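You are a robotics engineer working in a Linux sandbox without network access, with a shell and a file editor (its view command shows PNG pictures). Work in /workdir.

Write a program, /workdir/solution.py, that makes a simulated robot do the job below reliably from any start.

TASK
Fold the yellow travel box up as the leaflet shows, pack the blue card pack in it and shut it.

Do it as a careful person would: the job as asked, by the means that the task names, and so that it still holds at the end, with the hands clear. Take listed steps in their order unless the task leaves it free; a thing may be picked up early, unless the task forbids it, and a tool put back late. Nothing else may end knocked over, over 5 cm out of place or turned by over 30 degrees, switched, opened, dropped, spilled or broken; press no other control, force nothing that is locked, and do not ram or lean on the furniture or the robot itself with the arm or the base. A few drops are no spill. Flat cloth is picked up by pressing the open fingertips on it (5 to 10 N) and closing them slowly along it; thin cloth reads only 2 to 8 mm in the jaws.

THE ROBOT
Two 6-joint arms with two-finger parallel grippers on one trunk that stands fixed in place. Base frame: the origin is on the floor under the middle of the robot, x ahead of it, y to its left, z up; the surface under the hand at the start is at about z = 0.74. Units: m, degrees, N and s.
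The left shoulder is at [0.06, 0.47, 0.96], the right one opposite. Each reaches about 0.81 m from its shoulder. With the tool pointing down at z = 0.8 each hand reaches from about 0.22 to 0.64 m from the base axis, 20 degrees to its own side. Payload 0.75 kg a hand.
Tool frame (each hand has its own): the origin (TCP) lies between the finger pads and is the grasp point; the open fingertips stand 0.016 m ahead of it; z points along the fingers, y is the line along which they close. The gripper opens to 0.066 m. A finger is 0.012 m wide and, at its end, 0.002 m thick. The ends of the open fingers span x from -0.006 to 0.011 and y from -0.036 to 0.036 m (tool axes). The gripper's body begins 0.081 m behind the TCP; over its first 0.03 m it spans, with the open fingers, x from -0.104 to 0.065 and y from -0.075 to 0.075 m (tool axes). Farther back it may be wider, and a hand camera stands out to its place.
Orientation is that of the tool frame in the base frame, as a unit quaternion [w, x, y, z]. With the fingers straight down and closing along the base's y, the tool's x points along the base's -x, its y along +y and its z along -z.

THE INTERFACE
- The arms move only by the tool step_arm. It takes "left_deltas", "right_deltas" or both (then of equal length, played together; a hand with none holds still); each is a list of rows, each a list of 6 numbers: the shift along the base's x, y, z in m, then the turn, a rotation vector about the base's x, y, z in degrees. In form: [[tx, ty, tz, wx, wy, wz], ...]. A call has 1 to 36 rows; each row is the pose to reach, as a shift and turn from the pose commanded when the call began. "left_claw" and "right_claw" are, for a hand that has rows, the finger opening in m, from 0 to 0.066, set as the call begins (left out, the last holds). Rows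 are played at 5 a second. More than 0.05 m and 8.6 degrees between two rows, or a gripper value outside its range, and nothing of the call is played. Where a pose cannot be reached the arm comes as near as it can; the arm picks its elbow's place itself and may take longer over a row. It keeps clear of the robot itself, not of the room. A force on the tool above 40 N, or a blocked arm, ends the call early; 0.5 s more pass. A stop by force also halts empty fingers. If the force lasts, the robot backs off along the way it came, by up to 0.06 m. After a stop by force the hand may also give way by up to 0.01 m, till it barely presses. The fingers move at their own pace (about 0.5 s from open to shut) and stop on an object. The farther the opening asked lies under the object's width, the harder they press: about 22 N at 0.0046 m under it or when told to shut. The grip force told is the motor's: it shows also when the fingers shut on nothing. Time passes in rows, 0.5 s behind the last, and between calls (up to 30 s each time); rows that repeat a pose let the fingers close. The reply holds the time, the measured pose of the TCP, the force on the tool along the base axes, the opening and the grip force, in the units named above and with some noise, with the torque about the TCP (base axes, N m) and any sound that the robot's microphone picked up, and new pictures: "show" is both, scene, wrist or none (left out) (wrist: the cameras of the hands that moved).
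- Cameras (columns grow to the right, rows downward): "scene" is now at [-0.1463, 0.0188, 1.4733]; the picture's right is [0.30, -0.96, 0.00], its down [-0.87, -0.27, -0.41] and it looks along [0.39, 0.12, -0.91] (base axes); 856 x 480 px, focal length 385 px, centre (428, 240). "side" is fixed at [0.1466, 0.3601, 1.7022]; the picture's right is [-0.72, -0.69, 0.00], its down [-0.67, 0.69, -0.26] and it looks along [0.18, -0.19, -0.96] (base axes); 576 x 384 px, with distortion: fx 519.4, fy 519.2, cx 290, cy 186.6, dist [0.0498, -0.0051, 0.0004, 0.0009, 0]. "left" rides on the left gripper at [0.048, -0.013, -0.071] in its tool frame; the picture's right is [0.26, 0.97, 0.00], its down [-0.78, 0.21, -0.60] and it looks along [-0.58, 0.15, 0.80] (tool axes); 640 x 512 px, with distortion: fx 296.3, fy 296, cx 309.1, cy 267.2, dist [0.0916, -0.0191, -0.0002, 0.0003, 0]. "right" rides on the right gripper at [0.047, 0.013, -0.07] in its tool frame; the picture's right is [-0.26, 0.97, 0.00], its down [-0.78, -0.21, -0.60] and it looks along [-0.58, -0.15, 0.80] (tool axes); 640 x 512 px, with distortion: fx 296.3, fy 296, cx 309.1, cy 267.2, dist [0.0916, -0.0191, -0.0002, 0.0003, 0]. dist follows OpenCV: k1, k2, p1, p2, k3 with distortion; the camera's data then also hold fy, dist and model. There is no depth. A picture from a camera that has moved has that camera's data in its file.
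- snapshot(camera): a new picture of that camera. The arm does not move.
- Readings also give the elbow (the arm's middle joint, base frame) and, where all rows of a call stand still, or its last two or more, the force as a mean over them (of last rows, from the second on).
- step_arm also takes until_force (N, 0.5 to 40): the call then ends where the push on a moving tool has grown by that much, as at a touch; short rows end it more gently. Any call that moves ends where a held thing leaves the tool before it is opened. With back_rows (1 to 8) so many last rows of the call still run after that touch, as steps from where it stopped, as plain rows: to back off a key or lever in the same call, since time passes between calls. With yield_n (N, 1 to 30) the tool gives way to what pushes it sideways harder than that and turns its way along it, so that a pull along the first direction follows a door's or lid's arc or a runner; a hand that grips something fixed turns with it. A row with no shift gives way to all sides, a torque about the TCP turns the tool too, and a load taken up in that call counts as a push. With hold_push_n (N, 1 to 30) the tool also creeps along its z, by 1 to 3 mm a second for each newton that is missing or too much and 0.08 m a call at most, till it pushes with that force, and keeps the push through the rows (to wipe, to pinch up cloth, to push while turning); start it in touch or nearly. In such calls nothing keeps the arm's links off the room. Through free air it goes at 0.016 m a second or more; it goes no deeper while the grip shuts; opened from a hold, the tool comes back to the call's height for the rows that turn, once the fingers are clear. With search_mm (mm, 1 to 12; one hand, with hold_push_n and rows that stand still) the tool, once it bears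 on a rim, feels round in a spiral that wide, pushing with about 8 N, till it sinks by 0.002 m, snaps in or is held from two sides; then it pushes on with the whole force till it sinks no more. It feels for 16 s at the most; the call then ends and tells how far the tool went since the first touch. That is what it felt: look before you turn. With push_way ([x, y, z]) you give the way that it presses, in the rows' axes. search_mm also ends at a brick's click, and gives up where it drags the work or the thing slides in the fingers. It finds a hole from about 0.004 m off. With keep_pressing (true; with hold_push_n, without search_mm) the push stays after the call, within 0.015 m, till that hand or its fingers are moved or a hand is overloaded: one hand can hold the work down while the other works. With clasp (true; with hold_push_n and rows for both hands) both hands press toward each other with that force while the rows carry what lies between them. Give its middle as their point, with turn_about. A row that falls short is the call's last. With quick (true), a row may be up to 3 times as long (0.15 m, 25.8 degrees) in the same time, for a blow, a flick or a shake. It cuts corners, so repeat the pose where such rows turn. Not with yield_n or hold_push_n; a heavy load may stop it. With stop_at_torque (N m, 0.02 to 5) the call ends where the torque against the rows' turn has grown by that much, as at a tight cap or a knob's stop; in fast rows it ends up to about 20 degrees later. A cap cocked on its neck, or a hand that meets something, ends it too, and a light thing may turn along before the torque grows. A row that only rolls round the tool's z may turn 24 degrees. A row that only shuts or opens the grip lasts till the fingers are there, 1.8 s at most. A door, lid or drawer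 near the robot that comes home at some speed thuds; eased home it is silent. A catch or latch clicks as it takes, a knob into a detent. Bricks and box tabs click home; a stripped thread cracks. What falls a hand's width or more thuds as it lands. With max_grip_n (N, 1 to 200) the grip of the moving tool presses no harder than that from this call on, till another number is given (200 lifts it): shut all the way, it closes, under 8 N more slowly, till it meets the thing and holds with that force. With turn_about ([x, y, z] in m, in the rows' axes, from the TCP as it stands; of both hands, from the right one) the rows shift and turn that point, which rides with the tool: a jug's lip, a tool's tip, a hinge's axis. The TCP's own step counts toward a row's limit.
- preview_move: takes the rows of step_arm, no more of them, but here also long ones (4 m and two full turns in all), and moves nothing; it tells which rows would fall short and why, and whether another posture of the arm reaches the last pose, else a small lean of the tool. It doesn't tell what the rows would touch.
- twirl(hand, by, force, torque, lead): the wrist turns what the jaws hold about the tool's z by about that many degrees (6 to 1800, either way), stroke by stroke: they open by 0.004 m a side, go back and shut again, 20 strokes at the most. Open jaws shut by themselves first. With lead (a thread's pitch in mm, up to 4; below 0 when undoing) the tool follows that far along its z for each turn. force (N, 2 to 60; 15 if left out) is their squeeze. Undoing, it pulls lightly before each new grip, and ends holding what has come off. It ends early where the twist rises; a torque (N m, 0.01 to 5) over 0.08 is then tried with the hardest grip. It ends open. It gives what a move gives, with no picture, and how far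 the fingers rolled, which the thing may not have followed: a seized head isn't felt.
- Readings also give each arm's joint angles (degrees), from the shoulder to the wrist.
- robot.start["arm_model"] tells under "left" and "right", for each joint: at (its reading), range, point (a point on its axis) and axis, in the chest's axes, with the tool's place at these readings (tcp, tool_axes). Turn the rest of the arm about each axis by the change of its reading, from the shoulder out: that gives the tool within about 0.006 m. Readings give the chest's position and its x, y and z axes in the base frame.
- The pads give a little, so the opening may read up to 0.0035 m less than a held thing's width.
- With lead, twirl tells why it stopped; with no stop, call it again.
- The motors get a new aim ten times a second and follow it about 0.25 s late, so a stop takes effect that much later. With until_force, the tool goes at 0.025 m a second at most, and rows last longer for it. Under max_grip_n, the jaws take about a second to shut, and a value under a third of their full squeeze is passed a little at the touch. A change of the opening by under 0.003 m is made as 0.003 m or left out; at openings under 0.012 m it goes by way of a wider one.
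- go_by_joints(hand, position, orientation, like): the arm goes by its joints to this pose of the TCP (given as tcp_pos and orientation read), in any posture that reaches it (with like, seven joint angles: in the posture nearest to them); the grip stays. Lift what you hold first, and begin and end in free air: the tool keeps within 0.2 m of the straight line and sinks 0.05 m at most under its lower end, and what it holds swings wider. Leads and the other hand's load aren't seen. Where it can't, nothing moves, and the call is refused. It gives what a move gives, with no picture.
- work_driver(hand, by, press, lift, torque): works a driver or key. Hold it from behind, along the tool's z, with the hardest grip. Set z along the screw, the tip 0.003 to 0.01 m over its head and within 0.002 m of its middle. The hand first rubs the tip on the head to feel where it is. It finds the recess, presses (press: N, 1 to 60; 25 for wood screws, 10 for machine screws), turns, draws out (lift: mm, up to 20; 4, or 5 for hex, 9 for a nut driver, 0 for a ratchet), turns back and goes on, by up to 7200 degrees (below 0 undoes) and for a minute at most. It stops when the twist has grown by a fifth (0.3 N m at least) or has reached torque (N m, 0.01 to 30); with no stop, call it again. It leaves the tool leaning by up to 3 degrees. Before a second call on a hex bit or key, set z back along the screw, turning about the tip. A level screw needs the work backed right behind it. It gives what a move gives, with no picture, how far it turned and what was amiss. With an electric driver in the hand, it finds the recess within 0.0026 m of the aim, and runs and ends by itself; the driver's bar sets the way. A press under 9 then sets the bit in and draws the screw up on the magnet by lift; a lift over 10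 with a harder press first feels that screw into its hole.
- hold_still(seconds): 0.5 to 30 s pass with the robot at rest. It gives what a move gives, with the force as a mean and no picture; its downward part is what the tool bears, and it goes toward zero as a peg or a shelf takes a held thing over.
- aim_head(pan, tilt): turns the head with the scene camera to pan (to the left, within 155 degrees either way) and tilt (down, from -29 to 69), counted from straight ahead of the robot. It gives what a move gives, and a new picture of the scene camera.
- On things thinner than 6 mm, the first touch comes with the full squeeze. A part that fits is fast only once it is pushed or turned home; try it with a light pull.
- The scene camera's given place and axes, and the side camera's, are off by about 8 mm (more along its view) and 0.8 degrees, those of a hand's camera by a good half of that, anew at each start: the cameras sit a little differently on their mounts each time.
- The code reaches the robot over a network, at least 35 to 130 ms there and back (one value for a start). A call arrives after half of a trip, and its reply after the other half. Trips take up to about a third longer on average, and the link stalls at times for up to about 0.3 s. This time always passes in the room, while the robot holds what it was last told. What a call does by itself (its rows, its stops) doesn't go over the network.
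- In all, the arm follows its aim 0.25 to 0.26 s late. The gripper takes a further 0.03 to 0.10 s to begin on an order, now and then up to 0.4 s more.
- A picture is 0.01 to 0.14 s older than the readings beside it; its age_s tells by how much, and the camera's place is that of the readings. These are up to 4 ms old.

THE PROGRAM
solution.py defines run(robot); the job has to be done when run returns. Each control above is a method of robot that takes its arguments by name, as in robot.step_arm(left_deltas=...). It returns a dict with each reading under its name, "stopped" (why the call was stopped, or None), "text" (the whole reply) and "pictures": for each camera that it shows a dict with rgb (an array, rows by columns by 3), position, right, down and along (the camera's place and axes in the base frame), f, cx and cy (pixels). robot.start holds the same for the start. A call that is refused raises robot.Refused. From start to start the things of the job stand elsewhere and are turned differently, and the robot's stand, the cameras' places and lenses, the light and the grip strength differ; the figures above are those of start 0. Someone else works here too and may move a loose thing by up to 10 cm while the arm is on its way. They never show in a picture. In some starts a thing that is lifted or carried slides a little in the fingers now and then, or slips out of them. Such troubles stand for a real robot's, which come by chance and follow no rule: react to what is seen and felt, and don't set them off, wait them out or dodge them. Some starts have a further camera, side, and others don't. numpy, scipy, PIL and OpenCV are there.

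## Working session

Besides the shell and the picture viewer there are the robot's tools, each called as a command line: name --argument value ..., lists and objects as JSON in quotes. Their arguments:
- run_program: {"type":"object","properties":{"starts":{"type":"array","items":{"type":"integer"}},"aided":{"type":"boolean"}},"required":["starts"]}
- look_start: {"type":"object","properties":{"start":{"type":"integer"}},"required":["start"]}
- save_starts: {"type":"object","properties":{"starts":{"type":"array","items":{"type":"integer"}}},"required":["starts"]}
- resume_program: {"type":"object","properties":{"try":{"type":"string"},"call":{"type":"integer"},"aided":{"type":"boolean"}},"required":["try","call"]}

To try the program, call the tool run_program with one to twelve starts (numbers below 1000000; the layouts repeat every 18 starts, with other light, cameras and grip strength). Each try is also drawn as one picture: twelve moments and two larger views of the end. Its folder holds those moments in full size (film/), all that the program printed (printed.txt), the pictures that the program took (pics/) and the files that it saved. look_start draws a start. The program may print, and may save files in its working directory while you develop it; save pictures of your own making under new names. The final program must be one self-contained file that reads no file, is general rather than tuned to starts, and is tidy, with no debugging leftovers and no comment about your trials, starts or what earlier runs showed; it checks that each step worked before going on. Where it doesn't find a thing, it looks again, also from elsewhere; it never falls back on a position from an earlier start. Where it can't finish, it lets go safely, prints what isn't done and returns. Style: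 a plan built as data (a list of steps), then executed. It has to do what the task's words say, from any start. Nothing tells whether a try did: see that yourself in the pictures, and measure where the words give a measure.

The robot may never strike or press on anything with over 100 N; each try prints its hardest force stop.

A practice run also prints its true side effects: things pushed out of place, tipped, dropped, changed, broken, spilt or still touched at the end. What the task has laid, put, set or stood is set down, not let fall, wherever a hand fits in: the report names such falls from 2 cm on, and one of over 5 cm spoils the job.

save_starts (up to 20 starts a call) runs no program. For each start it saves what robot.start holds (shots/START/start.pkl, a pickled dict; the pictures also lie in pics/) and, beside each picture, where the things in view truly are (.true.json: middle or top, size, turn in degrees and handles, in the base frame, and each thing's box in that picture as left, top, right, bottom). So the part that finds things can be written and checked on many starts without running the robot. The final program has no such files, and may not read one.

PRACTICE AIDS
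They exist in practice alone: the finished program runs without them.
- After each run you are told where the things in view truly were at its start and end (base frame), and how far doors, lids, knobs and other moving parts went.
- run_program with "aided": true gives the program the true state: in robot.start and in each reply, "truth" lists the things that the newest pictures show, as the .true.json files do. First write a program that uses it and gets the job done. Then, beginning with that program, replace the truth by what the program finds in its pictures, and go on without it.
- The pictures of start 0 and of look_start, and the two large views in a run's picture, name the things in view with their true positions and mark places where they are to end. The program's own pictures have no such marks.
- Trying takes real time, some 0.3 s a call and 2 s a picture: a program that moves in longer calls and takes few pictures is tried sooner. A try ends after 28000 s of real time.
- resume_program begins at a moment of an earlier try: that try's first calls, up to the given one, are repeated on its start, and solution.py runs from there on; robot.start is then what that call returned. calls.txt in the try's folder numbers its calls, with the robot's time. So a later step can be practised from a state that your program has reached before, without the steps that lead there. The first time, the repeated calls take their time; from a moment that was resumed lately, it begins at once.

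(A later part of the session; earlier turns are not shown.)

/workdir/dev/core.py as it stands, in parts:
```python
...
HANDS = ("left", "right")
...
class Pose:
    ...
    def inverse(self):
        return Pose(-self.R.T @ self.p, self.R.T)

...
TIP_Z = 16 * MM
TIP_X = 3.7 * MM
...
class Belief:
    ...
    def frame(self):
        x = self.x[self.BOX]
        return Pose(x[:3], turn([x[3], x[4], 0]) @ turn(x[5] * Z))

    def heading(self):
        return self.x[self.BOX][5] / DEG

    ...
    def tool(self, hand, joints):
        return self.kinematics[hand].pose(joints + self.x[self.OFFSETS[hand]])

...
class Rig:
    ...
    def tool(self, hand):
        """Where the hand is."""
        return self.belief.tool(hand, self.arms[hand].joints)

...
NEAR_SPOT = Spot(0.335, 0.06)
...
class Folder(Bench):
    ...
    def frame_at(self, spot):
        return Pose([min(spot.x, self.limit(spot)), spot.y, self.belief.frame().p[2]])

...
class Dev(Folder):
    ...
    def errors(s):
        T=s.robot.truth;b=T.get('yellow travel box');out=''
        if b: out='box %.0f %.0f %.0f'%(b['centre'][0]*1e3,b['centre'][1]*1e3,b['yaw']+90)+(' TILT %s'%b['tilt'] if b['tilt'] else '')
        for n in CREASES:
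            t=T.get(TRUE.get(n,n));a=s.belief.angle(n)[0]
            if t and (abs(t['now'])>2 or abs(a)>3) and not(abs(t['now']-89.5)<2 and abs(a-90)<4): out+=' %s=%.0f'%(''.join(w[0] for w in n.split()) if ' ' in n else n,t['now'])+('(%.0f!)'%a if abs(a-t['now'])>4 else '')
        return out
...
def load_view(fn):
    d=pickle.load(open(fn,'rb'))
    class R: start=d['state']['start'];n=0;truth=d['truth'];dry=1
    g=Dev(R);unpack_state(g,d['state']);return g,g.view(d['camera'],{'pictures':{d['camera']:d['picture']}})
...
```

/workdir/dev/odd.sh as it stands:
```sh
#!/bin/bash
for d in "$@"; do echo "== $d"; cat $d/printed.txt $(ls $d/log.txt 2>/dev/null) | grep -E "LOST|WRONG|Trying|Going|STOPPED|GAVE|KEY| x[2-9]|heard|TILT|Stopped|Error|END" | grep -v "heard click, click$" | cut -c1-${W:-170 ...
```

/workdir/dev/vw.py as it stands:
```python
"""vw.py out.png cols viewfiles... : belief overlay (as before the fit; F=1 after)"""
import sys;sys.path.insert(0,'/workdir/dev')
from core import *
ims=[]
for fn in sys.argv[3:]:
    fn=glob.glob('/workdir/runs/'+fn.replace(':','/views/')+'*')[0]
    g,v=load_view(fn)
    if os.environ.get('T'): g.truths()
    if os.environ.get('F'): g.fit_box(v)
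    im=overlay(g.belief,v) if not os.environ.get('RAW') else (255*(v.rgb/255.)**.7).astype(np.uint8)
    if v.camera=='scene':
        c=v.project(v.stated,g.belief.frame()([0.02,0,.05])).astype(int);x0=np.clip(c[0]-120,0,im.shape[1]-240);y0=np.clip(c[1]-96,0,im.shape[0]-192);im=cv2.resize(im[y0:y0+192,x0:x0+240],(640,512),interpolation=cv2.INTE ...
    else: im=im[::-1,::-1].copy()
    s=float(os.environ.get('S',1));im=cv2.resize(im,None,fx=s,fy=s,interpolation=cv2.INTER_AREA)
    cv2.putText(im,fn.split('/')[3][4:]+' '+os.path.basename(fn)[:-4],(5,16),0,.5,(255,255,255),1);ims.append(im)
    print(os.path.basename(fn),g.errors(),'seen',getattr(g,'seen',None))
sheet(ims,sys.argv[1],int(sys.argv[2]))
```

run_program --starts '[44,46,47,48,50,51]' --aided true

```text
start 44: the program ran to its end; ended at 1239 s after 401 calls; force stops 0; side effects: none; picture: runs/090_start44/film.png
truly, at the start (base frame, m): yellow travel box middle [0.328, 0.211, 0.741], turned -54.0 degrees; blue card pack middle [0.323, -0.13, 0.752], turned -105.0 degrees; yellow travel box inside top [0.332, 0.213, 0.742], turned -54.0 degrees; yellow travel box right front ear middle [0.332, 0.074, 0.741], turned to -0.0 degrees (shut 90.0, open 0.0); yellow travel box right inner wall middle [0.426, 0.077, 0.741], turned to 0.0 degrees (shut 90.0, open 0.0); yellow travel box right wall top middle [0.411, 0.098, 0.741], turned to 0.0 degrees (shut 90.0, open 0.0); yellow travel box left back ear middle [0.324, 0.348, 0.741], turned to 0.0 degrees (shut 90.0, open 0.0); yellow travel box right outer wall middle [0.396, 0.119, 0.741], turned to 0.0 degrees (shut 90.0, open 0.0); yellow travel box back wall middle [0.392, 0.258, 0.741], turned to -0.0 degrees (shut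 90.0, open 0.0); yellow travel box left lid wing middle [0.399, 0.386, 0.741], turned to 0.0 degrees (shut 90.0, open 0.0); yellow travel box lid middle [0.456, 0.304, 0.741], turned to -0.0 degrees (shut 90.0, open 0.0); yellow travel box left outer wall middle [0.261, 0.303, 0.741], turned to -0.0 degrees (shut 90.0, open 0.0); yellow travel box left wall top middle [0.245, 0.324, 0.741], turned to 0.0 degrees (shut 90.0, open 0.0); yellow travel box left inner wall middle [0.23, 0.344, 0.741], turned to 0.0 degrees (shut 90.0, open 0.0); yellow travel box front wall middle [0.264, 0.164, 0.741], turned to 0.0 degrees (shut 90.0, open 0.0); yellow travel box tuck flap middle [0.516, 0.349, 0.741], turned to -0.0 degrees (shut 90.0, open 0.0)
truly, at the end (base frame, m): yellow travel box middle [0.355, 0.033, 0.741], turned -88.0 degrees; blue card pack middle [0.352, 0.035, 0.754], turned -87.0 degrees; yellow travel box inside top [0.359, 0.033, 0.742], turned -88.0 degrees; yellow travel box left wall top middle [0.352, 0.122, 0.788], turned to 88.3 degrees (shut 90.0, open 0.0); yellow travel box left front ear middle [0.32, 0.121, 0.763], turned to 89.5 degrees (shut 90.0, open 0.0); yellow travel box left outer wall middle [0.352, 0.124, 0.765], turned to 89.4 degrees (shut 90.0, open 0.0); yellow travel box left inner wall middle [0.352, 0.119, 0.765], turned to 90.9 degrees (shut 90.0, open 0.0); yellow travel box left lid wing middle [0.35, 0.115, 0.769], turned to 91.2 degrees (shut 90.0, open 0.0); yellow travel box left back ear middle [0.383, 0.123, 0.762], turned to 89.5 degrees (shut 90.0, open 0.0); yellow travel box right wall top middle [0.358, -0.055, 0.788], turned to 87.7 degrees (shut 90.0, open 0.0); yellow travel box right front ear middle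 [0.326, -0.056, 0.763], turned to 89.5 degrees (shut 90.0, open 0.0); yellow travel box right outer wall middle [0.358, -0.058, 0.765], turned to 89.4 degrees (shut 90.0, open 0.0); yellow travel box right inner wall middle [0.358, -0.053, 0.765], turned to 91.4 degrees (shut 90.0, open 0.0); yellow travel box right lid wing middle [0.356, -0.05, 0.769], turned to 88.7 degrees (shut 90.0, open 0.0); yellow travel box right back ear middle [0.39, -0.054, 0.762], turned to 89.5 degrees (shut 90.0, open 0.0); yellow travel box lid middle [0.355, 0.033, 0.786], turned to 90.6 degrees (shut 90.0, open 0.0)
truly, parts that move: yellow travel box right front ear turns from 90 (shut) to 0 (open) degrees: -0 at the start, -26.7 to 156.3 on the way, 89.5 at the end; yellow travel box right inner wall turns from 90 (shut) to 0 (open) degrees: 0 at the start, 0 to 104.4 on the way, 91.4 at the end; yellow travel box right wall top turns from 90 (shut) to 0 (open) degrees: 0 at the start, -0.2 to 102.1 on the way, 87.7 at the end; yellow travel box left back ear turns from 90 (shut) to 0 (open) degrees: 0 at the start, -24.6 to 148.4 on the way, 89.5 at the end; yellow travel box right outer wall turns from 90 (shut) to 0 (open) degrees: 0 at the start, -0.2 to 90.6 on the way, 89.4 at the end; yellow travel box back wall turns from 90 (shut) to 0 (open) degrees: -0 at the start, -0.1 to 96.6 on the way, 91.5 at the end; yellow travel box left lid wing turns from 90 (shut) to 0 (open) degrees: 0 at the start, 0 to 152.9 on the way, 91.2 at the end; yellow travel box lid turns from 90 (shut) to 0 (open) degrees: -0 at the start, -43.8 to 90.6 on the way, 90.6 at the end

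start 46: the program ran to its end; ended at 1197 s after 397 calls; force stops 0; side effects: none; picture: runs/090_start46/film.png
truly, at the start (base frame, m): yellow travel box middle [0.398, 0.168, 0.741], turned -76.0 degrees; blue card pack middle [0.419, -0.208, 0.752], turned -86.0 degrees; yellow travel box inside top [0.402, 0.169, 0.742], turned -76.0 degrees; yellow travel box right front ear middle [0.351, 0.04, 0.741], turned to -0.0 degrees (shut 90.0, open 0.0); yellow travel box left outer wall middle [0.37, 0.279, 0.741], turned to -0.0 degrees (shut 90.0, open 0.0); yellow travel box right inner wall middle [0.439, 0.008, 0.741], turned to 0.0 degrees (shut 90.0, open 0.0); yellow travel box left wall top middle [0.364, 0.304, 0.741], turned to 0.0 degrees (shut 90.0, open 0.0); yellow travel box right wall top middle [0.433, 0.033, 0.741], turned to 0.0 degrees (shut 90.0, open 0.0); yellow travel box left back ear middle [0.446, 0.297, 0.741], turned to 0.0 degrees (shut 90.0, open 0.0); yellow travel box left inner wall middle [0.357, 0.329, 0.741], turned to 0.0 degrees (shut 90.0, open 0.0); yellow travel box right outer wall middle [0.427, 0.058, 0.741], turned to 0.0 degrees (shut 90.0, open 0.0); yellow travel box left front ear middle [0.295, 0.258, 0.741], turned to -0.0 degrees (shut 90.0, open 0.0); yellow travel box back wall middle [0.475, 0.188, 0.741], turned to -0.0 degrees (shut 90.0, open 0.0); yellow travel box front wall middle [0.322, 0.149, 0.741], turned to 0.0 degrees (shut 90.0, open 0.0); yellow travel box left lid wing middle [0.529, 0.305, 0.741], turned to 0.0 degrees (shut 90.0, open 0.0); yellow travel box lid middle [0.551, 0.208, 0.741], turned to -0.0 degrees (shut 90.0, open 0.0)
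truly, at the end (base frame, m): yellow travel box middle [0.359, 0.01, 0.741], turned -89.0 degrees; blue card pack middle [0.354, 0.012, 0.754], turned -88.0 degrees; yellow travel box inside top [0.363, 0.01, 0.742], turned -89.0 degrees; yellow travel box left wall top middle [0.357, 0.099, 0.788], turned to 87.4 degrees (shut 90.0, open 0.0); yellow travel box left front ear middle [0.325, 0.098, 0.763], turned to 89.5 degrees (shut 90.0, open 0.0); yellow travel box left outer wall middle [0.357, 0.101, 0.765], turned to 89.4 degrees (shut 90.0, open 0.0); yellow travel box left inner wall middle [0.357, 0.096, 0.765], turned to 91.7 degrees (shut 90.0, open 0.0); yellow travel box left lid wing middle [0.355, 0.092, 0.769], turned to 90.0 degrees (shut 90.0, open 0.0); yellow travel box left back ear middle [0.388, 0.099, 0.762], turned to 89.5 degrees (shut 90.0, open 0.0); yellow travel box right wall top middle [0.361, -0.079, 0.788], turned to 87.5 degrees (shut 90.0, open 0.0); yellow travel box right front ear middle [0.329, -0.079, 0.763], turned to 89.5 degrees (shut 90.0, open 0.0); yellow travel box right outer wall middle [0.361, -0.081, 0.765], turned to 89.4 degrees (shut 90.0, open 0.0); yellow travel box right inner wall middle [0.361, -0.076, 0.765], turned to 91.6 degrees (shut 90.0, open 0.0); yellow travel box right lid wing middle [0.359, -0.073, 0.769], turned to 90.0 degrees (shut 90.0, open 0.0); yellow travel box right back ear middle [0.392, -0.078, 0.762], turned to 89.5 degrees (shut 90.0, open 0.0); yellow travel box lid middle [0.359, 0.01, 0.786], turned to 90.9 degrees (shut 90.0, open 0.0)
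truly, parts that move: yellow travel box right front ear turns from 90 (shut) to 0 (open) degrees: -0 at the start, -27.7 to 156.3 on the way, 89.5 at the end; yellow travel box left outer wall turns from 90 (shut) to 0 (open) degrees: -0 at the start, -0.1 to 90.5 on the way, 89.4 at the end; yellow travel box right inner wall turns from 90 (shut) to 0 (open) degrees: 0 at the start, 0 to 105.1 on the way, 91.6 at the end; yellow travel box left wall top turns from 90 (shut) to 0 (open) degrees: 0 at the start, -0.6 to 101.2 on the way, 87.4 at the end; yellow travel box right wall top turns from 90 (shut) to 0 (open) degrees: 0 at the start, -0.2 to 101.3 on the way, 87.5 at the end; yellow travel box left back ear turns from 90 (shut) to 0 (open) degrees: 0 at the start, -23.5 to 149.9 on the way, 89.5 at the end; yellow travel box left inner wall turns from 90 (shut) to 0 (open) degrees: 0 at the start, 0 to 105.9 on the way, 91.7 at the end; yellow travel box right outer wall turns from 90 (shut) to 0 (open) degrees: 0 at the start, -0.2 to 90.6 on the way, 89.4 at the end

start 47: the program ran to its end; ended at 1191 s after 408 calls; force stops 0; side effects: none; picture: runs/090_start47/film.png
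truly, at the start (base frame, m): yellow travel box middle [0.426, 0.14, 0.741], turned -52.0 degrees; blue card pack middle [0.419, -0.144, 0.752], turned -61.0 degrees; yellow travel box inside top [0.429, 0.142, 0.742], turned -52.0 degrees; yellow travel box right front ear middle [0.434, 0.003, 0.741], turned to -0.0 degrees (shut 90.0, open 0.0); yellow travel box front wall middle [0.364, 0.091, 0.741], turned to 0.0 degrees (shut 90.0, open 0.0); yellow travel box left outer wall middle [0.355, 0.23, 0.741], turned to -0.0 degrees (shut 90.0, open 0.0); yellow travel box left wall top middle [0.339, 0.25, 0.741], turned to 0.0 degrees (shut 90.0, open 0.0); yellow travel box left inner wall middle [0.323, 0.27, 0.741], turned to 0.0 degrees (shut 90.0, open 0.0); yellow travel box left front ear middle [0.295, 0.18, 0.741], turned to -0.0 degrees (shut 90.0, open 0.0); yellow travel box right wall top middle [0.513, 0.03, 0.741], turned to 0.0 degrees (shut 90.0, open 0.0); yellow travel box left back ear middle [0.417, 0.277, 0.741], turned to 0.0 degrees (shut 90.0, open 0.0); yellow travel box right outer wall middle [0.497, 0.05, 0.741], turned to 0.0 degrees (shut 90.0, open 0.0); yellow travel box right inner wall middle [0.528, 0.01, 0.741], turned to 0.0 degrees (shut 90.0, open 0.0); yellow travel box back wall middle [0.488, 0.189, 0.741], turned to -0.0 degrees (shut 90.0, open 0.0); yellow travel box left lid wing middle [0.49, 0.318, 0.741], turned to 0.0 degrees (shut 90.0, open 0.0); yellow travel box lid middle [0.55, 0.238, 0.741], turned to -0.0 degrees (shut 90.0, open 0.0)
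truly, at the end (base frame, m): yellow travel box middle [0.353, 0.026, 0.741], turned -89.0 degrees; yellow travel box inside top [0.357, 0.026, 0.742], turned -89.0 degrees; yellow travel box left wall top middle [0.353, 0.115, 0.788], turned to 87.5 degrees (shut 90.0, open 0.0); yellow travel box left front ear middle [0.321, 0.114, 0.763], turned to 89.5 degrees (shut 90.0, open 0.0); yellow travel box left outer wall middle [0.353, 0.117, 0.765], turned to 89.4 degrees (shut 90.0, open 0.0); yellow travel box left inner wall middle [0.353, 0.112, 0.765], turned to 91.6 degrees (shut 90.0, open 0.0); yellow travel box left lid wing middle [0.351, 0.108, 0.769], turned to 90.1 degrees (shut 90.0, open 0.0); yellow travel box left back ear middle [0.384, 0.115, 0.762], turned to 89.5 degrees (shut 90.0, open 0.0); yellow travel box right wall top middle [0.354, -0.063, 0.788], turned to 87.5 degrees (shut 90.0, open 0.0); yellow travel box right front ear middle [0.322, -0.063, 0.763], turned to 89.5 degrees (shut 90.0, open 0.0); yellow travel box right outer wall middle [0.354, -0.065, 0.765], turned to 89.4 degrees (shut 90.0, open 0.0); yellow travel box right inner wall middle [0.354, -0.06, 0.765], turned to 91.6 degrees (shut 90.0, open 0.0); yellow travel box right lid wing middle [0.352, -0.056, 0.769], turned to 90.5 degrees (shut 90.0, open 0.0); yellow travel box right back ear middle [0.385, -0.062, 0.762], turned to 89.5 degrees (shut 90.0, open 0.0); yellow travel box lid middle [0.353, 0.026, 0.786], turned to 90.7 degrees (shut 90.0, open 0.0); yellow travel box front wall middle [0.297, 0.025, 0.764], turned to 89.1 degrees (shut 90.0, open 0.0)
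truly, parts that move: yellow travel box right front ear turns from 90 (shut) to 0 (open) degrees: -0 at the start, -25.7 to 153.5 on the way, 89.5 at the end; yellow travel box front wall turns from 90 (shut) to 0 (open) degrees: 0 at the start, 0 to 147.9 on the way, 89.1 at the end; yellow travel box left outer wall turns from 90 (shut) to 0 (open) degrees: -0 at the start, -0 to 90.5 on the way, 89.4 at the end; yellow travel box left wall top turns from 90 (shut) to 0 (open) degrees: 0 at the start, -0.2 to 101.4 on the way, 87.5 at the end; yellow travel box left inner wall turns from 90 (shut) to 0 (open) degrees: 0 at the start, 0 to 106.6 on the way, 91.6 at the end; yellow travel box left front ear turns from 90 (shut) to 0 (open) degrees: -0 at the start, -25.7 to 154 on the way, 89.5 at the end; yellow travel box right wall top turns from 90 (shut) to 0 (open) degrees: 0 at the start, -0.1 to 101.9 on the way, 87.5 at the end; yellow travel box left back ear turns from 90 (shut) to 0 (open) degrees: 0 at the start, -21.3 to 151.8 on the way, 89.5 at the end

start 48: the program ran to its end; ended at 1311 s after 455 calls; force stops 0; side effects: travel box lid is still touched; travel box flap is still touched; picture: runs/090_start48/film.png
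truly, at the start (base frame, m): yellow travel box middle [0.367, 0.253, 0.741], turned -84.0 degrees; blue card pack middle [0.419, -0.06, 0.752], turned -89.0 degrees; yellow travel box inside top [0.371, 0.254, 0.742], turned -84.0 degrees; yellow travel box left back ear middle [0.434, 0.373, 0.741], turned to 0.0 degrees (shut 90.0, open 0.0); yellow travel box left wall top middle [0.354, 0.393, 0.741], turned to 0.0 degrees (shut 90.0, open 0.0); yellow travel box left inner wall middle [0.351, 0.418, 0.741], turned to 0.0 degrees (shut 90.0, open 0.0); yellow travel box left outer wall middle [0.356, 0.367, 0.741], turned to -0.0 degrees (shut 90.0, open 0.0); yellow travel box left lid wing middle [0.518, 0.368, 0.741], turned to 0.0 degrees (shut 90.0, open 0.0); yellow travel box right inner wall middle [0.383, 0.088, 0.741], turned to 0.0 degrees (shut 90.0, open 0.0); yellow travel box right front ear middle [0.3, 0.134, 0.741], turned to -0.0 degrees (shut 90.0, open 0.0); yellow travel box right wall top middle [0.381, 0.113, 0.741], turned to 0.0 degrees (shut 90.0, open 0.0); yellow travel box back wall middle [0.447, 0.261, 0.741], turned to -0.0 degrees (shut 90.0, open 0.0); yellow travel box right outer wall middle [0.378, 0.139, 0.741], turned to 0.0 degrees (shut 90.0, open 0.0); yellow travel box left front ear middle [0.279, 0.358, 0.741], turned to -0.0 degrees (shut 90.0, open 0.0); yellow travel box lid middle [0.524, 0.268, 0.741], turned to -0.0 degrees (shut 90.0, open 0.0); yellow travel box front wall middle [0.289, 0.246, 0.741], turned to 0.0 degrees (shut 90.0, open 0.0)
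truly, at the end (base frame, m): yellow travel box middle [0.358, 0.026, 0.741], turned -87.0 degrees; blue card pack middle [0.369, 0.025, 0.754], turned -87.0 degrees; yellow travel box inside top [0.362, 0.026, 0.742], turned -87.0 degrees; yellow travel box tuck flap middle [0.334, 0.025, 0.856], turned to 110.7 degrees (shut 90.0, open 0.0); yellow travel box back wall middle [0.413, 0.029, 0.765], turned to 91.7 degrees (shut 90.0, open 0.0); yellow travel box lid middle [0.378, 0.027, 0.831], turned to 37.0 degrees (shut 90.0, open 0.0); yellow travel box left lid wing middle [0.359, 0.11, 0.822], turned to 85.6 degrees (shut 90.0, open 0.0); yellow travel box left back ear middle [0.385, 0.116, 0.762], turned to 89.5 degrees (shut 90.0, open 0.0); yellow travel box front wall middle [0.303, 0.024, 0.764], turned to 91.4 degrees (shut 90.0, open 0.0); yellow travel box right lid wing middle [0.368, -0.052, 0.822], turned to 103.8 degrees (shut 90.0, open 0.0); yellow travel box left wall top middle [0.354, 0.115, 0.788], turned to 87.9 degrees (shut 90.0, open 0.0); yellow travel box left inner wall middle [0.354, 0.112, 0.765], turned to 91.2 degrees (shut 90.0, open 0.0); yellow travel box left outer wall middle [0.354, 0.117, 0.765], turned to 89.4 degrees (shut 90.0, open 0.0); yellow travel box left front ear middle [0.323, 0.113, 0.762], turned to 89.5 degrees (shut 90.0, open 0.0); yellow travel box right inner wall middle [0.363, -0.064, 0.787], turned to 106.3 degrees (shut 90.0, open 0.0); yellow travel box right back ear middle [0.394, -0.057, 0.762], turned to 99.3 degrees (shut 90.0, open 0.0)
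truly, parts that move: yellow travel box left back ear turns from 90 (shut) to 0 (open) degrees: 0 at the start, -25.2 to 151.8 on the way, 89.5 at the end; yellow travel box left wall top turns from 90 (shut) to 0 (open) degrees: 0 at the start, -0.5 to 100.6 on the way, 87.9 at the end; yellow travel box left inner wall turns from 90 (shut) to 0 (open) degrees: 0 at the start, 0 to 106.1 on the way, 91.2 at the end; yellow travel box left outer wall turns from 90 (shut) to 0 (open) degrees: -0 at the start, -0.1 to 90.7 on the way, 89.4 at the end; yellow travel box left lid wing turns from 90 (shut) to 0 (open) degrees: 0 at the start, 0 to 150.8 on the way, 85.6 at the end; yellow travel box right inner wall turns from 90 (shut) to 0 (open) degrees: 0 at the start, 0 to 109.2 on the way, 106.3 at the end; yellow travel box right front ear turns from 90 (shut) to 0 (open) degrees: -0 at the start, -23.2 to 155.1 on the way, 92.8 at the end; yellow travel box right wall top turns from 90 (shut) to 0 (open) degrees: 0 at the start, -0.3 to 100.8 on the way, 45.2 at the end
GAVE UP the robot could not tuck the flap in and shut the lid

start 50: the program ran to its end; ended at 112 s after 54 calls; force stops 0; side effects: none; picture: runs/090_start50/film.png
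truly, at the start (base frame, m): yellow travel box middle [0.298, 0.186, 0.741], turned -51.0 degrees; blue card pack middle [0.374, -0.108, 0.752], turned -60.0 degrees; yellow travel box inside top [0.301, 0.189, 0.742], turned -51.0 degrees; yellow travel box right front ear middle [0.308, 0.05, 0.741], turned to -0.0 degrees (shut 90.0, open 0.0); yellow travel box right inner wall middle [0.402, 0.057, 0.741], turned to 0.0 degrees (shut 90.0, open 0.0); yellow travel box right wall top middle [0.386, 0.077, 0.741], turned to 0.0 degrees (shut 90.0, open 0.0); yellow travel box right outer wall middle [0.37, 0.097, 0.741], turned to 0.0 degrees (shut 90.0, open 0.0); yellow travel box right back ear middle [0.429, 0.147, 0.741], turned to 0.0 degrees (shut 90.0, open 0.0); yellow travel box front wall middle [0.236, 0.137, 0.741], turned to 0.0 degrees (shut 90.0, open 0.0); yellow travel box back wall middle [0.36, 0.236, 0.741], turned to -0.0 degrees (shut 90.0, open 0.0); yellow travel box left back ear middle [0.288, 0.323, 0.741], turned to 0.0 degrees (shut 90.0, open 0.0); yellow travel box lid middle [0.421, 0.285, 0.741], turned to -0.0 degrees (shut 90.0, open 0.0); yellow travel box left lid wing middle [0.361, 0.365, 0.741], turned to 0.0 degrees (shut 90.0, open 0.0); yellow travel box left outer wall middle [0.226, 0.276, 0.741], turned to -0.0 degrees (shut 90.0, open 0.0); yellow travel box right lid wing middle [0.486, 0.209, 0.741], turned to 0.0 degrees (shut 90.0, open 0.0); yellow travel box left wall top middle [0.21, 0.296, 0.741], turned to 0.0 degrees (shut 90.0, open 0.0)
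truly, at the end (base frame, m): yellow travel box middle [0.278, 0.05, 0.741], turned -73.0 degrees; blue card pack middle [0.417, -0.291, 0.752], turned -60.0 degrees; yellow travel box inside top [0.281, 0.051, 0.742], turned -73.0 degrees; yellow travel box right wall top middle [0.319, -0.084, 0.741], turned to -0.1 degrees (shut 90.0, open 0.0); yellow travel box right inner wall middle [0.327, -0.108, 0.741], turned to 0.1 degrees (shut 90.0, open 0.0); yellow travel box right outer wall middle [0.312, -0.059, 0.741], turned to -0.0 degrees (shut 90.0, open 0.0); yellow travel box tuck flap middle [0.5, 0.119, 0.741], turned to 0.1 degrees (shut 90.0, open 0.0); yellow travel box lid middle [0.428, 0.097, 0.741], turned to 0.0 degrees (shut 90.0, open 0.0); yellow travel box right back ear middle [0.385, -0.035, 0.741], turned to 0.0 degrees (shut 90.0, open 0.0); yellow travel box right front ear middle [0.237, -0.081, 0.741], turned to 0.0 degrees (shut 90.0, open 0.0); yellow travel box left lid wing middle [0.401, 0.193, 0.741], turned to 0.0 degrees (shut 90.0, open 0.0); yellow travel box back wall middle [0.354, 0.074, 0.741], turned to -0.0 degrees (shut 90.0, open 0.0); yellow travel box right lid wing middle [0.46, 0.002, 0.741], turned to 0.0 degrees (shut 90.0, open 0.0); yellow travel box left back ear middle [0.319, 0.181, 0.741], turned to 0.0 degrees (shut 90.0, open 0.0); yellow travel box front wall middle [0.202, 0.026, 0.741], turned to 0.0 degrees (shut 90.0, open 0.0); travel box leaflet middle [0.72, 0.151, 0.873], turned -80.0 degrees
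truly, parts that move: yellow travel box right front ear turns from 90 (shut) to 0 (open) degrees: -0 at the start, -0 to -0 on the way, 0 at the end; yellow travel box right inner wall turns from 90 (shut) to 0 (open) degrees: 0 at the start, 0 to 0.3 on the way, 0.1 at the end; yellow travel box right wall top turns from 90 (shut) to 0 (open) degrees: 0 at the start, -0.2 to 0 on the way, -0.1 at the end; yellow travel box right outer wall turns from 90 (shut) to 0 (open) degrees: 0 at the start, 0 to 0 on the way, -0 at the end; yellow travel box right back ear turns from 90 (shut) to 0 (open) degrees: 0 at the start, 0 to 0 on the way, 0 at the end; yellow travel box front wall turns from 90 (shut) to 0 (open) degrees: 0 at the start, 0 to 0 on the way, 0 at the end; yellow travel box back wall turns from 90 (shut) to 0 (open) degrees: -0 at the start, -0 to -0 on the way, -0 at the end; yellow travel box left back ear turns from 90 (shut) to 0 (open) degrees: 0 at the start, 0 to 0 on the way, 0 at the end
GAVE UP the robot could not square the blank up

start 51: the program ran to its end; ended at 1330 s after 433 calls; force stops 0; side effects: none; picture: runs/090_start51/film.png
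truly, at the start (base frame, m): yellow travel box middle [0.299, 0.077, 0.741], turned -70.0 degrees; blue card pack middle [0.332, -0.166, 0.752], turned -111.0 degrees; yellow travel box inside top [0.303, 0.078, 0.742], turned -70.0 degrees; yellow travel box left back ear middle [0.335, 0.209, 0.741], turned to 0.0 degrees (shut 90.0, open 0.0); yellow travel box left outer wall middle [0.261, 0.185, 0.741], turned to -0.0 degrees (shut 90.0, open 0.0); yellow travel box back wall middle [0.374, 0.104, 0.741], turned to -0.0 degrees (shut 90.0, open 0.0); yellow travel box left wall top middle [0.252, 0.209, 0.741], turned to 0.0 degrees (shut 90.0, open 0.0); yellow travel box left inner wall middle [0.243, 0.233, 0.741], turned to 0.0 degrees (shut 90.0, open 0.0); yellow travel box left lid wing middle [0.417, 0.225, 0.741], turned to 0.0 degrees (shut 90.0, open 0.0); yellow travel box left front ear middle [0.188, 0.157, 0.741], turned to -0.0 degrees (shut 90.0, open 0.0); yellow travel box lid middle [0.448, 0.13, 0.741], turned to -0.0 degrees (shut 90.0, open 0.0); yellow travel box front wall middle [0.225, 0.05, 0.741], turned to 0.0 degrees (shut 90.0, open 0.0); yellow travel box right front ear middle [0.264, -0.055, 0.741], turned to -0.0 degrees (shut 90.0, open 0.0); yellow travel box right wall top middle [0.347, -0.055, 0.741], turned to 0.0 degrees (shut 90.0, open 0.0); yellow travel box right outer wall middle [0.338, -0.031, 0.741], turned to 0.0 degrees (shut 90.0, open 0.0); yellow travel box right inner wall middle [0.355, -0.079, 0.741], turned to 0.0 degrees (shut 90.0, open 0.0)
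truly, at the end (base frame, m): yellow travel box middle [0.36, 0.022, 0.741], turned -87.0 degrees; blue card pack middle [0.357, 0.02, 0.754], turned -83.0 degrees; yellow travel box inside top [0.364, 0.022, 0.742], turned -87.0 degrees; yellow travel box left wall top middle [0.354, 0.11, 0.788], turned to 87.9 degrees (shut 90.0, open 0.0); yellow travel box left outer wall middle [0.354, 0.113, 0.765], turned to 89.4 degrees (shut 90.0, open 0.0); yellow travel box left front ear middle [0.322, 0.108, 0.763], turned to 89.5 degrees (shut 90.0, open 0.0); yellow travel box left inner wall middle [0.355, 0.107, 0.765], turned to 91.2 degrees (shut 90.0, open 0.0); yellow travel box left lid wing middle [0.353, 0.104, 0.769], turned to 90.0 degrees (shut 90.0, open 0.0); yellow travel box left back ear middle [0.386, 0.112, 0.762], turned to 89.5 degrees (shut 90.0, open 0.0); yellow travel box right wall top middle [0.365, -0.067, 0.788], turned to 87.6 degrees (shut 90.0, open 0.0); yellow travel box right front ear middle [0.333, -0.069, 0.763], turned to 89.5 degrees (shut 90.0, open 0.0); yellow travel box right outer wall middle [0.365, -0.069, 0.765], turned to 89.4 degrees (shut 90.0, open 0.0); yellow travel box right inner wall middle [0.365, -0.064, 0.765], turned to 91.6 degrees (shut 90.0, open 0.0); yellow travel box right lid wing middle [0.363, -0.061, 0.769], turned to 90.0 degrees (shut 90.0, open 0.0); yellow travel box right back ear middle [0.396, -0.065, 0.762], turned to 89.5 degrees (shut 90.0, open 0.0); yellow travel box lid middle [0.36, 0.022, 0.786], turned to 90.8 degrees (shut 90.0, open 0.0)
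truly, parts that move: yellow travel box left back ear turns from 90 (shut) to 0 (open) degrees: 0 at the start, -25.9 to 150.6 on the way, 89.5 at the end; yellow travel box left outer wall turns from 90 (shut) to 0 (open) degrees: -0 at the start, -0 to 90.5 on the way, 89.4 at the end; yellow travel box back wall turns from 90 (shut) to 0 (open) degrees: -0 at the start, -0 to 119 on the way, 91.4 at the end; yellow travel box left wall top turns from 90 (shut) to 0 (open) degrees: 0 at the start, -0.6 to 102 on the way, 87.9 at the end; yellow travel box left inner wall turns from 90 (shut) to 0 (open) degrees: 0 at the start, 0 to 106.4 on the way, 91.2 at the end; yellow travel box left lid wing turns from 90 (shut) to 0 (open) degrees: 0 at the start, 0 to 150.9 on the way, 90 at the end; yellow travel box left front ear turns from 90 (shut) to 0 (open) degrees: -0 at the start, -27.7 to 158.7 on the way, 89.5 at the end; yellow travel box lid turns from 90 (shut) to 0 (open) degrees: -0 at the start, -44.3 to 90.8 on the way, 90.8 at the end
```

```bash
cd /workdir; dev/odd.sh runs/090_start*; cat runs/090_start50/log.txt | cut -c1-200; sed -n '/^#16/,$p' runs/090_start48/log.txt | cut -c1-170
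```

```text
== runs/090_start44
END box [0.355, 0.033, 0.741] 2 t0 lbe=90 lfe=90 li=91 lo=89 lt=88 lw=91 lid=91 rbe=90 rfe=90 ri=91 ro=89 rt=88 rw=89
== runs/090_start46
END box [0.359, 0.01, 0.741] 1 t0 lbe=90 lfe=90 li=92 lo=89 lt=87 lw=90 lid=91 rbe=90 rfe=90 ri=92 ro=89 rt=88 rw=90
== runs/090_start47
   c224 fit left 8 0.25 LOST
END box [0.353, 0.026, 0.741] 1 t0 front=89 lbe=90 lfe=90 li=92 lo=89 lt=88 lw=90 lid=91 rbe=90 rfe=90 ri=92 ro=89 rt=88 rw=90
== runs/090_start48
GAVE UP the robot could not tuck the flap in and shut the lid
#2 c14 square the blank up x2: box 341 65 0
   c126 left back ear: exp 89 got 99 true 91 (calls 3 left lead 18) WRONG
Going on, though the robot could not quite click the right wall's tabs home.
#19 c218 click the right wall's t x3: box 406 39 -2 front=86 back=86 lfe=94 lw=16 rt=74(90!) ri=104(87!)
   c305 fit right 73 0.42 LOST
   c336 fit right 10 0.27 LOST
#34 c380 lower the lid with the w x2: box 351 32 -1 front=92 back=92 lid=22 tuck=46 lw=86(80!) rfe=93 rbe=92 ro=56(90!) rt=41(90!) ri=78(90!) rw=94
  KEY 411 right hand out of reach, approached as far as the arm can row 1 (row 1: the arm would meet the robot's body; short by 0.01 m and 2.0 degrees)
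Trying to tuck the flap in and shut the lid: a move was cut short: right hand out of reach, approached as far as the arm can.
  KEY 414 right hand out of reach, approached as far as the arm can row 1 (row 1: the arm would meet the robot's body; short by 0.004 m and 0.0 degrees)
Trying to tuck the flap in and shut the lid: a move was cut short: right hand out of reach, approached as far as the arm can.
   c416 STOPPED stopped in row 7 (right hand): the held thing left the tool; the commanded pose is now the measured one
   c424 fit scene 100 0.29 LOST
Trying to tuck the flap in and shut the lid: the right hand has no room to work.
   c438 fit right 76 0.40 LOST
  KEY 454 right hand out of reach, approached as far as the arm can row 1 (row 1: the arm would meet the robot's body; short by 0.009 m and 2.0 degrees)
Trying to tuck the flap in and shut the lid: a move was cut short: right hand out of reach, approached as far as the arm can.
#35 c400 tuck the flap in and shu x4: box 360 27 3 lid=16 tuck=53 lw=86 rbe=92 ri=71(90!)
GAVE UP the robot could not tuck the flap in and shut the lid
END box [0.358, 0.026, 0.741] 3 t0 back=92 front=91 lbe=90 lfe=90 li=91 lo=89 lt=88 lw=86 lid=37 rbe=99 ri=106 rw=104 tf=111
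== runs/090_start50
GAVE UP the robot could not square the blank up
   c22 fit left 6 0.12 LOST
   c23 fit scene 54 0.23 LOST
Trying to square the blank up: the box is not where it was.
   c32 fit left 12 0.21 LOST
   c33 fit scene 68 0.29 LOST
Trying to square the blank up: the box is not where it was.
   c42 fit left 13 0.25 LOST
   c43 fit scene 65 0.28 LOST
Trying to square the blank up: the box is not where it was.
   c52 fit left 13 0.25 LOST
   c53 fit scene 69 0.30 LOST
Trying to square the blank up: the box is not where it was.
#2 c14 square the blank up x4: box 278 50 17
GAVE UP the robot could not square the blank up
END box [0.278, 0.05, 0.741] 17 t0 
== runs/090_start51
   c104 fit left 128 0.43 LOST
#9 c86 crease the front wall x2: box 401 32 -1 back=58(64!) lfe=-13 rfe=-13
   c313 fit right 9 0.26 LOST
END box [0.36, 0.022, 0.741] 3 t0 lbe=90 lfe=90 li=91 lo=89 lt=88 lw=90 lid=91 rbe=90 rfe=90 ri=92 ro=89 rt=88 rw=90
   c3 pack scene False [ 390. -110.] [0.374, -0.108, 0.752]
#0 c0 find the blank, the pack x1: box 298 186 39
   c14 pack right False [ 431. -290.] [0.417, -0.291, 0.752]
#1 c9 slide the pack out of th x1: box 298 186 39
   c22 fit left 6 0.12 LOST
   c23 fit scene 54 0.23 LOST
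Trying to square the blank up: the box is not where it was.
   c32 fit left 12 0.21 LOST
   c33 fit scene 68 0.29 LOST
Trying to square the blank up: the box is not where it was.
   c42 fit left 13 0.25 LOST
   c43 fit scene 65 0.28 LOST
Trying to square the blank up: the box is not where it was.
   c52 fit left 13 0.25 LOST
   c53 fit scene 69 0.30 LOST
Trying to square the blank up: the box is not where it was.
#2 c14 square the blank up x4: box 278 50 17
GAVE UP the robot could not square the blank up
END box [0.278, 0.05, 0.741] 17 t0 
#16 c156 lean the lid back x1: box 406 41 -2 back=87 lid=-9 lfe=94 lw=15 rfe=93 rbe=92
   c192 right outer: exp 36 got 35 true 33 (calls 0 right lead 67)
#17 c171 raise the right outer wa x1: box 407 43 -1 back=87 lid=-8 lfe=94 rfe=93 ro=33
   c218 right outer: exp 90 got 88 true 90 (calls 0 right lead 13)
#18 c192 fold the right inner wal x1: box 405 38 -2 front=86 back=86 lid=-8 lfe=94 lw=16 rt=74(89!) ri=104(89!)
Going on, though the robot could not quite click the right wall's tabs home.
#19 c218 click the right wall's t x3: box 406 39 -2 front=86 back=86 lfe=94 lw=16 rt=74(90!) ri=104(87!)
   c242 lid: exp -25 got -26 true -24 (calls 0 right lead 108)
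#22 c228 lean the lid back x1: box 406 39 -2 front=86 back=86 lid=-24 lfe=94 ro=51(90!) rt=54(90!) ri=61(90!)
   c262 left outer: exp 36 got 35 true 33 (calls 0 left lead 112)
#23 c242 raise the left outer wal x1: box 407 36 -3 front=86 back=85 lfe=94 lo=33 lw=16 ro=51(90!) rt=54(90!) ri=61(90!)
   c283 heard click, click
#24 c262 fold the left inner wall x1: box 405 32 -2 front=87 back=86 lid=-22 li=92 rbe=82(90!) ro=41(90!) rt=56(90!) ri=61(90!)
   c294 fit right 16 0.38 
   c297 pack right False [403.  36.] [0.405, 0.038, 0.754]
#27 c286 put the pack in the box x1: box 407 41 -4 front=87 back=86 lid=-22 li=92 rbe=83(90!) ro=44(90!) rt=56(90!) ri=61(90!)
   c302 fit right 81 0.54 
   c305 fit right 73 0.42 LOST
#28 c297 draw the box nearer x1: box 362 32 0 lid=-22 li=92 lw=16 rbe=85(90!) ro=44(90!) rt=57(90!) ri=61(90!)
   c312 fit right 142 0.53 
   c319 tuck: exp 48 got 46 true 47 (calls 0 right lead 20)
#29 c306 crease the tuck flap x1: box 362 32 0 front=87 lid=-24 tuck=47 li=92 lw=16 rbe=85(90!)
   c332 right wing: exp 45 got 46 true 45 (calls 0 right lead 22)
#30 c319 bend the right wing in x1: box 361 32 -1 front=87 lid=-24 tuck=47 li=92 lw=16 rbe=86(90!) rw=45
   c336 fit right 10 0.27 LOST
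   c348 left wing: exp 45 got 47 true 44 (calls 0 left lead 14)
#31 c332 bend the left wing in x1: box 360 32 -1 lid=-24 lw=44 rbe=86(90!) ro=44(90!) rt=56(90!) ri=61(90!) rw=45
   c362 left wing: exp 86 got 80 true 86 (calls 1 scene lead 10)
#32 c348 crease the left wing x1: box 358 29 -1 lid=-23 lw=86(80!) rbe=86(90!) ro=44(90!) ri=61(90!)
   c380 right wing: exp 86 got 94 true 90 (calls 3 right lead 13)
#33 c362 crease the right wing x1: box 358 29 0 lid=-22 tuck=47 lw=86(80!) rbe=86 rw=90(94!)
   c391 lid: exp 28 got 14 true 12 (calls 0 right lead 119)
   c400 lid: exp 28 got 25 true 22 (calls 0 right lead 59)
#34 c380 lower the lid with the w x2: box 351 32 -1 front=92 back=92 lid=22 tuck=46 lw=86(80!) rfe=93 rbe=92 ro=56(90!) rt=41(90!) ri=78(90!) rw=94
  KEY 411 right hand out of reach, approached as far as the arm can row 1 (row 1: the arm would meet the robot's body; short by 0.01 m and 2.0 degrees)
Trying to tuck the flap in and shut the lid: a move was cut short: right hand out of reach, approached as far as the arm can.
  KEY 414 right hand out of reach, approached as far as the arm can row 1 (row 1: the arm would meet the robot's body; short by 0.004 m and 0.0 degrees)
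Trying to tuck the flap in and shut the lid: a move was cut short: right hand out of reach, approached as far as the arm can.
   c416 STOPPED stopped in row 7 (right hand): the held thing left the tool; the commanded pose is now the measured one
   c424 fit scene 100 0.29 LOST
   c426 lid: exp 18 got 18 true 16 (calls 1 scene lead 63)
Trying to tuck the flap in and shut the lid: the right hand has no room to work.
   c434 lid: exp 17 got 17 true 16 (calls 2 scene lead 63)
   c438 fit right 76 0.40 LOST
   c442 fit right 66 0.49 
  KEY 454 right hand out of reach, approached as far as the arm can row 1 (row 1: the arm would meet the robot's body; short by 0.009 m and 2.0 degrees)
Trying to tuck the flap in and shut the lid: a move was cut short: right hand out of reach, approached as far as the arm can.
#35 c400 tuck the flap in and shu x4: box 360 27 3 lid=16 tuck=53 lw=86 rbe=92 ri=71(90!)
GAVE UP the robot could not tuck the flap in and shut the lid
END box [0.358, 0.026, 0.741] 3 t0 back=92 front=91 lbe=90 lfe=90 li=91 lo=89 lt=88 lw=86 lid=37 rbe=99 ri=106 rw=104 tf=111
```

```bash
cd /workdir; ls runs/090_start50/views | tr '\n' ' '; S=.75 python3 dev/vw.py /tmp/b.png 3 090_start50:008 090_start50:017 090_start50:019 090_start50:022_left 090_start50:023 090_start50:033; python3 - <<'E'
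import sys;sys.path.insert(0,'/workdir/dev')
from core import *
for n in ('017_left','019_right','022_left','027_left','029_right'):
    f=glob.glob('/workdir/runs/090_start50/views/'+n[:3]+'*')
    if not f: continue
    g,v=load_view(f[0]);print(n,g.belief.frame().p.round(3),g.belief.heading(),'goal',g.frame_at(NEAR_SPOT).p.round(3),g.errors(),g.leaflet[:,0].min(), [(g.belief.frame().inverse()(g.tool(h)([TIP_X,0,TIP_Z]))*1e3).round() for h in HANDS])
E
```

```text
003_scene.pkl 004_left.pkl 006_right.pkl 008_scene.pkl 009_scene.pkl 010_right.pkl 014_right.pkl 017_left.pkl 019_right.pkl 022_left.pkl 023_scene.pkl 026_scene.pkl 027_scene.pkl 028_left.pkl 029_right.pkl 032_left.pkl 033_scene.pkl 036_scene.pkl 037_scene.pkl 038_left.pkl 039_right.pkl 042_left.pkl 043_scene.pkl 046_scene.pkl 047_scene.pkl 048_left.pkl 049_right.pkl 052_left.pkl 053_scene.pkl 008_scene.pkl box 298 186 39 seen (np.int64(240), np.float64(0.8888888888888888))
017_left.pkl box 298 186 39 seen (np.int64(240), np.float64(0.8888888888888888))
019_right.pkl box 298 186 39 seen (np.int64(34), np.float64(0.7083333333333334))
022_left.pkl box 277 62 21 seen (np.int64(60), np.float64(0.6666666666666666))
023_scene.pkl box 277 62 21 seen (np.int64(6), np.float64(0.11538461538461539))
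033_scene.pkl box 279 52 18 seen (np.int64(12), np.float64(0.21428571428571427))
017_left [0.31 0.18 0.74] 39.36588502768584 goal [0.34 0.06 0.74] box 298 186 39 0.6120000000000007 [array([140.,  95.,  44.]), array([-356., -413.,  203.])]
019_right [0.31 0.19 0.74] 40.00963500617082 goal [0.34 0.06 0.74] box 298 186 39 0.6120000000000007 [array([138.,  91.,  43.]), array([  -4., -152.,   41.])]
022_left [0.34 0.06 0.74] 0.0 goal [0.34 0.06 0.74] box 277 62 21 0.6120000000000007 [array([140.,  94.,  72.]), array([  -2., -151.,   70.])]
027_left [0.29 0.06 0.74] 21.09938978696589 goal [0.34 0.06 0.74] box 277 62 21 0.6120000000000007 [array([118., 278., 203.]), array([-140., -398.,  203.])]
029_right [0.28 0.06 0.74] 21.683352668802986 goal [0.34 0.06 0.74] box 277 62 21 0.6120000000000007 [array([141.,  92.,  42.]), array([  -3., -151.,   42.])]
```

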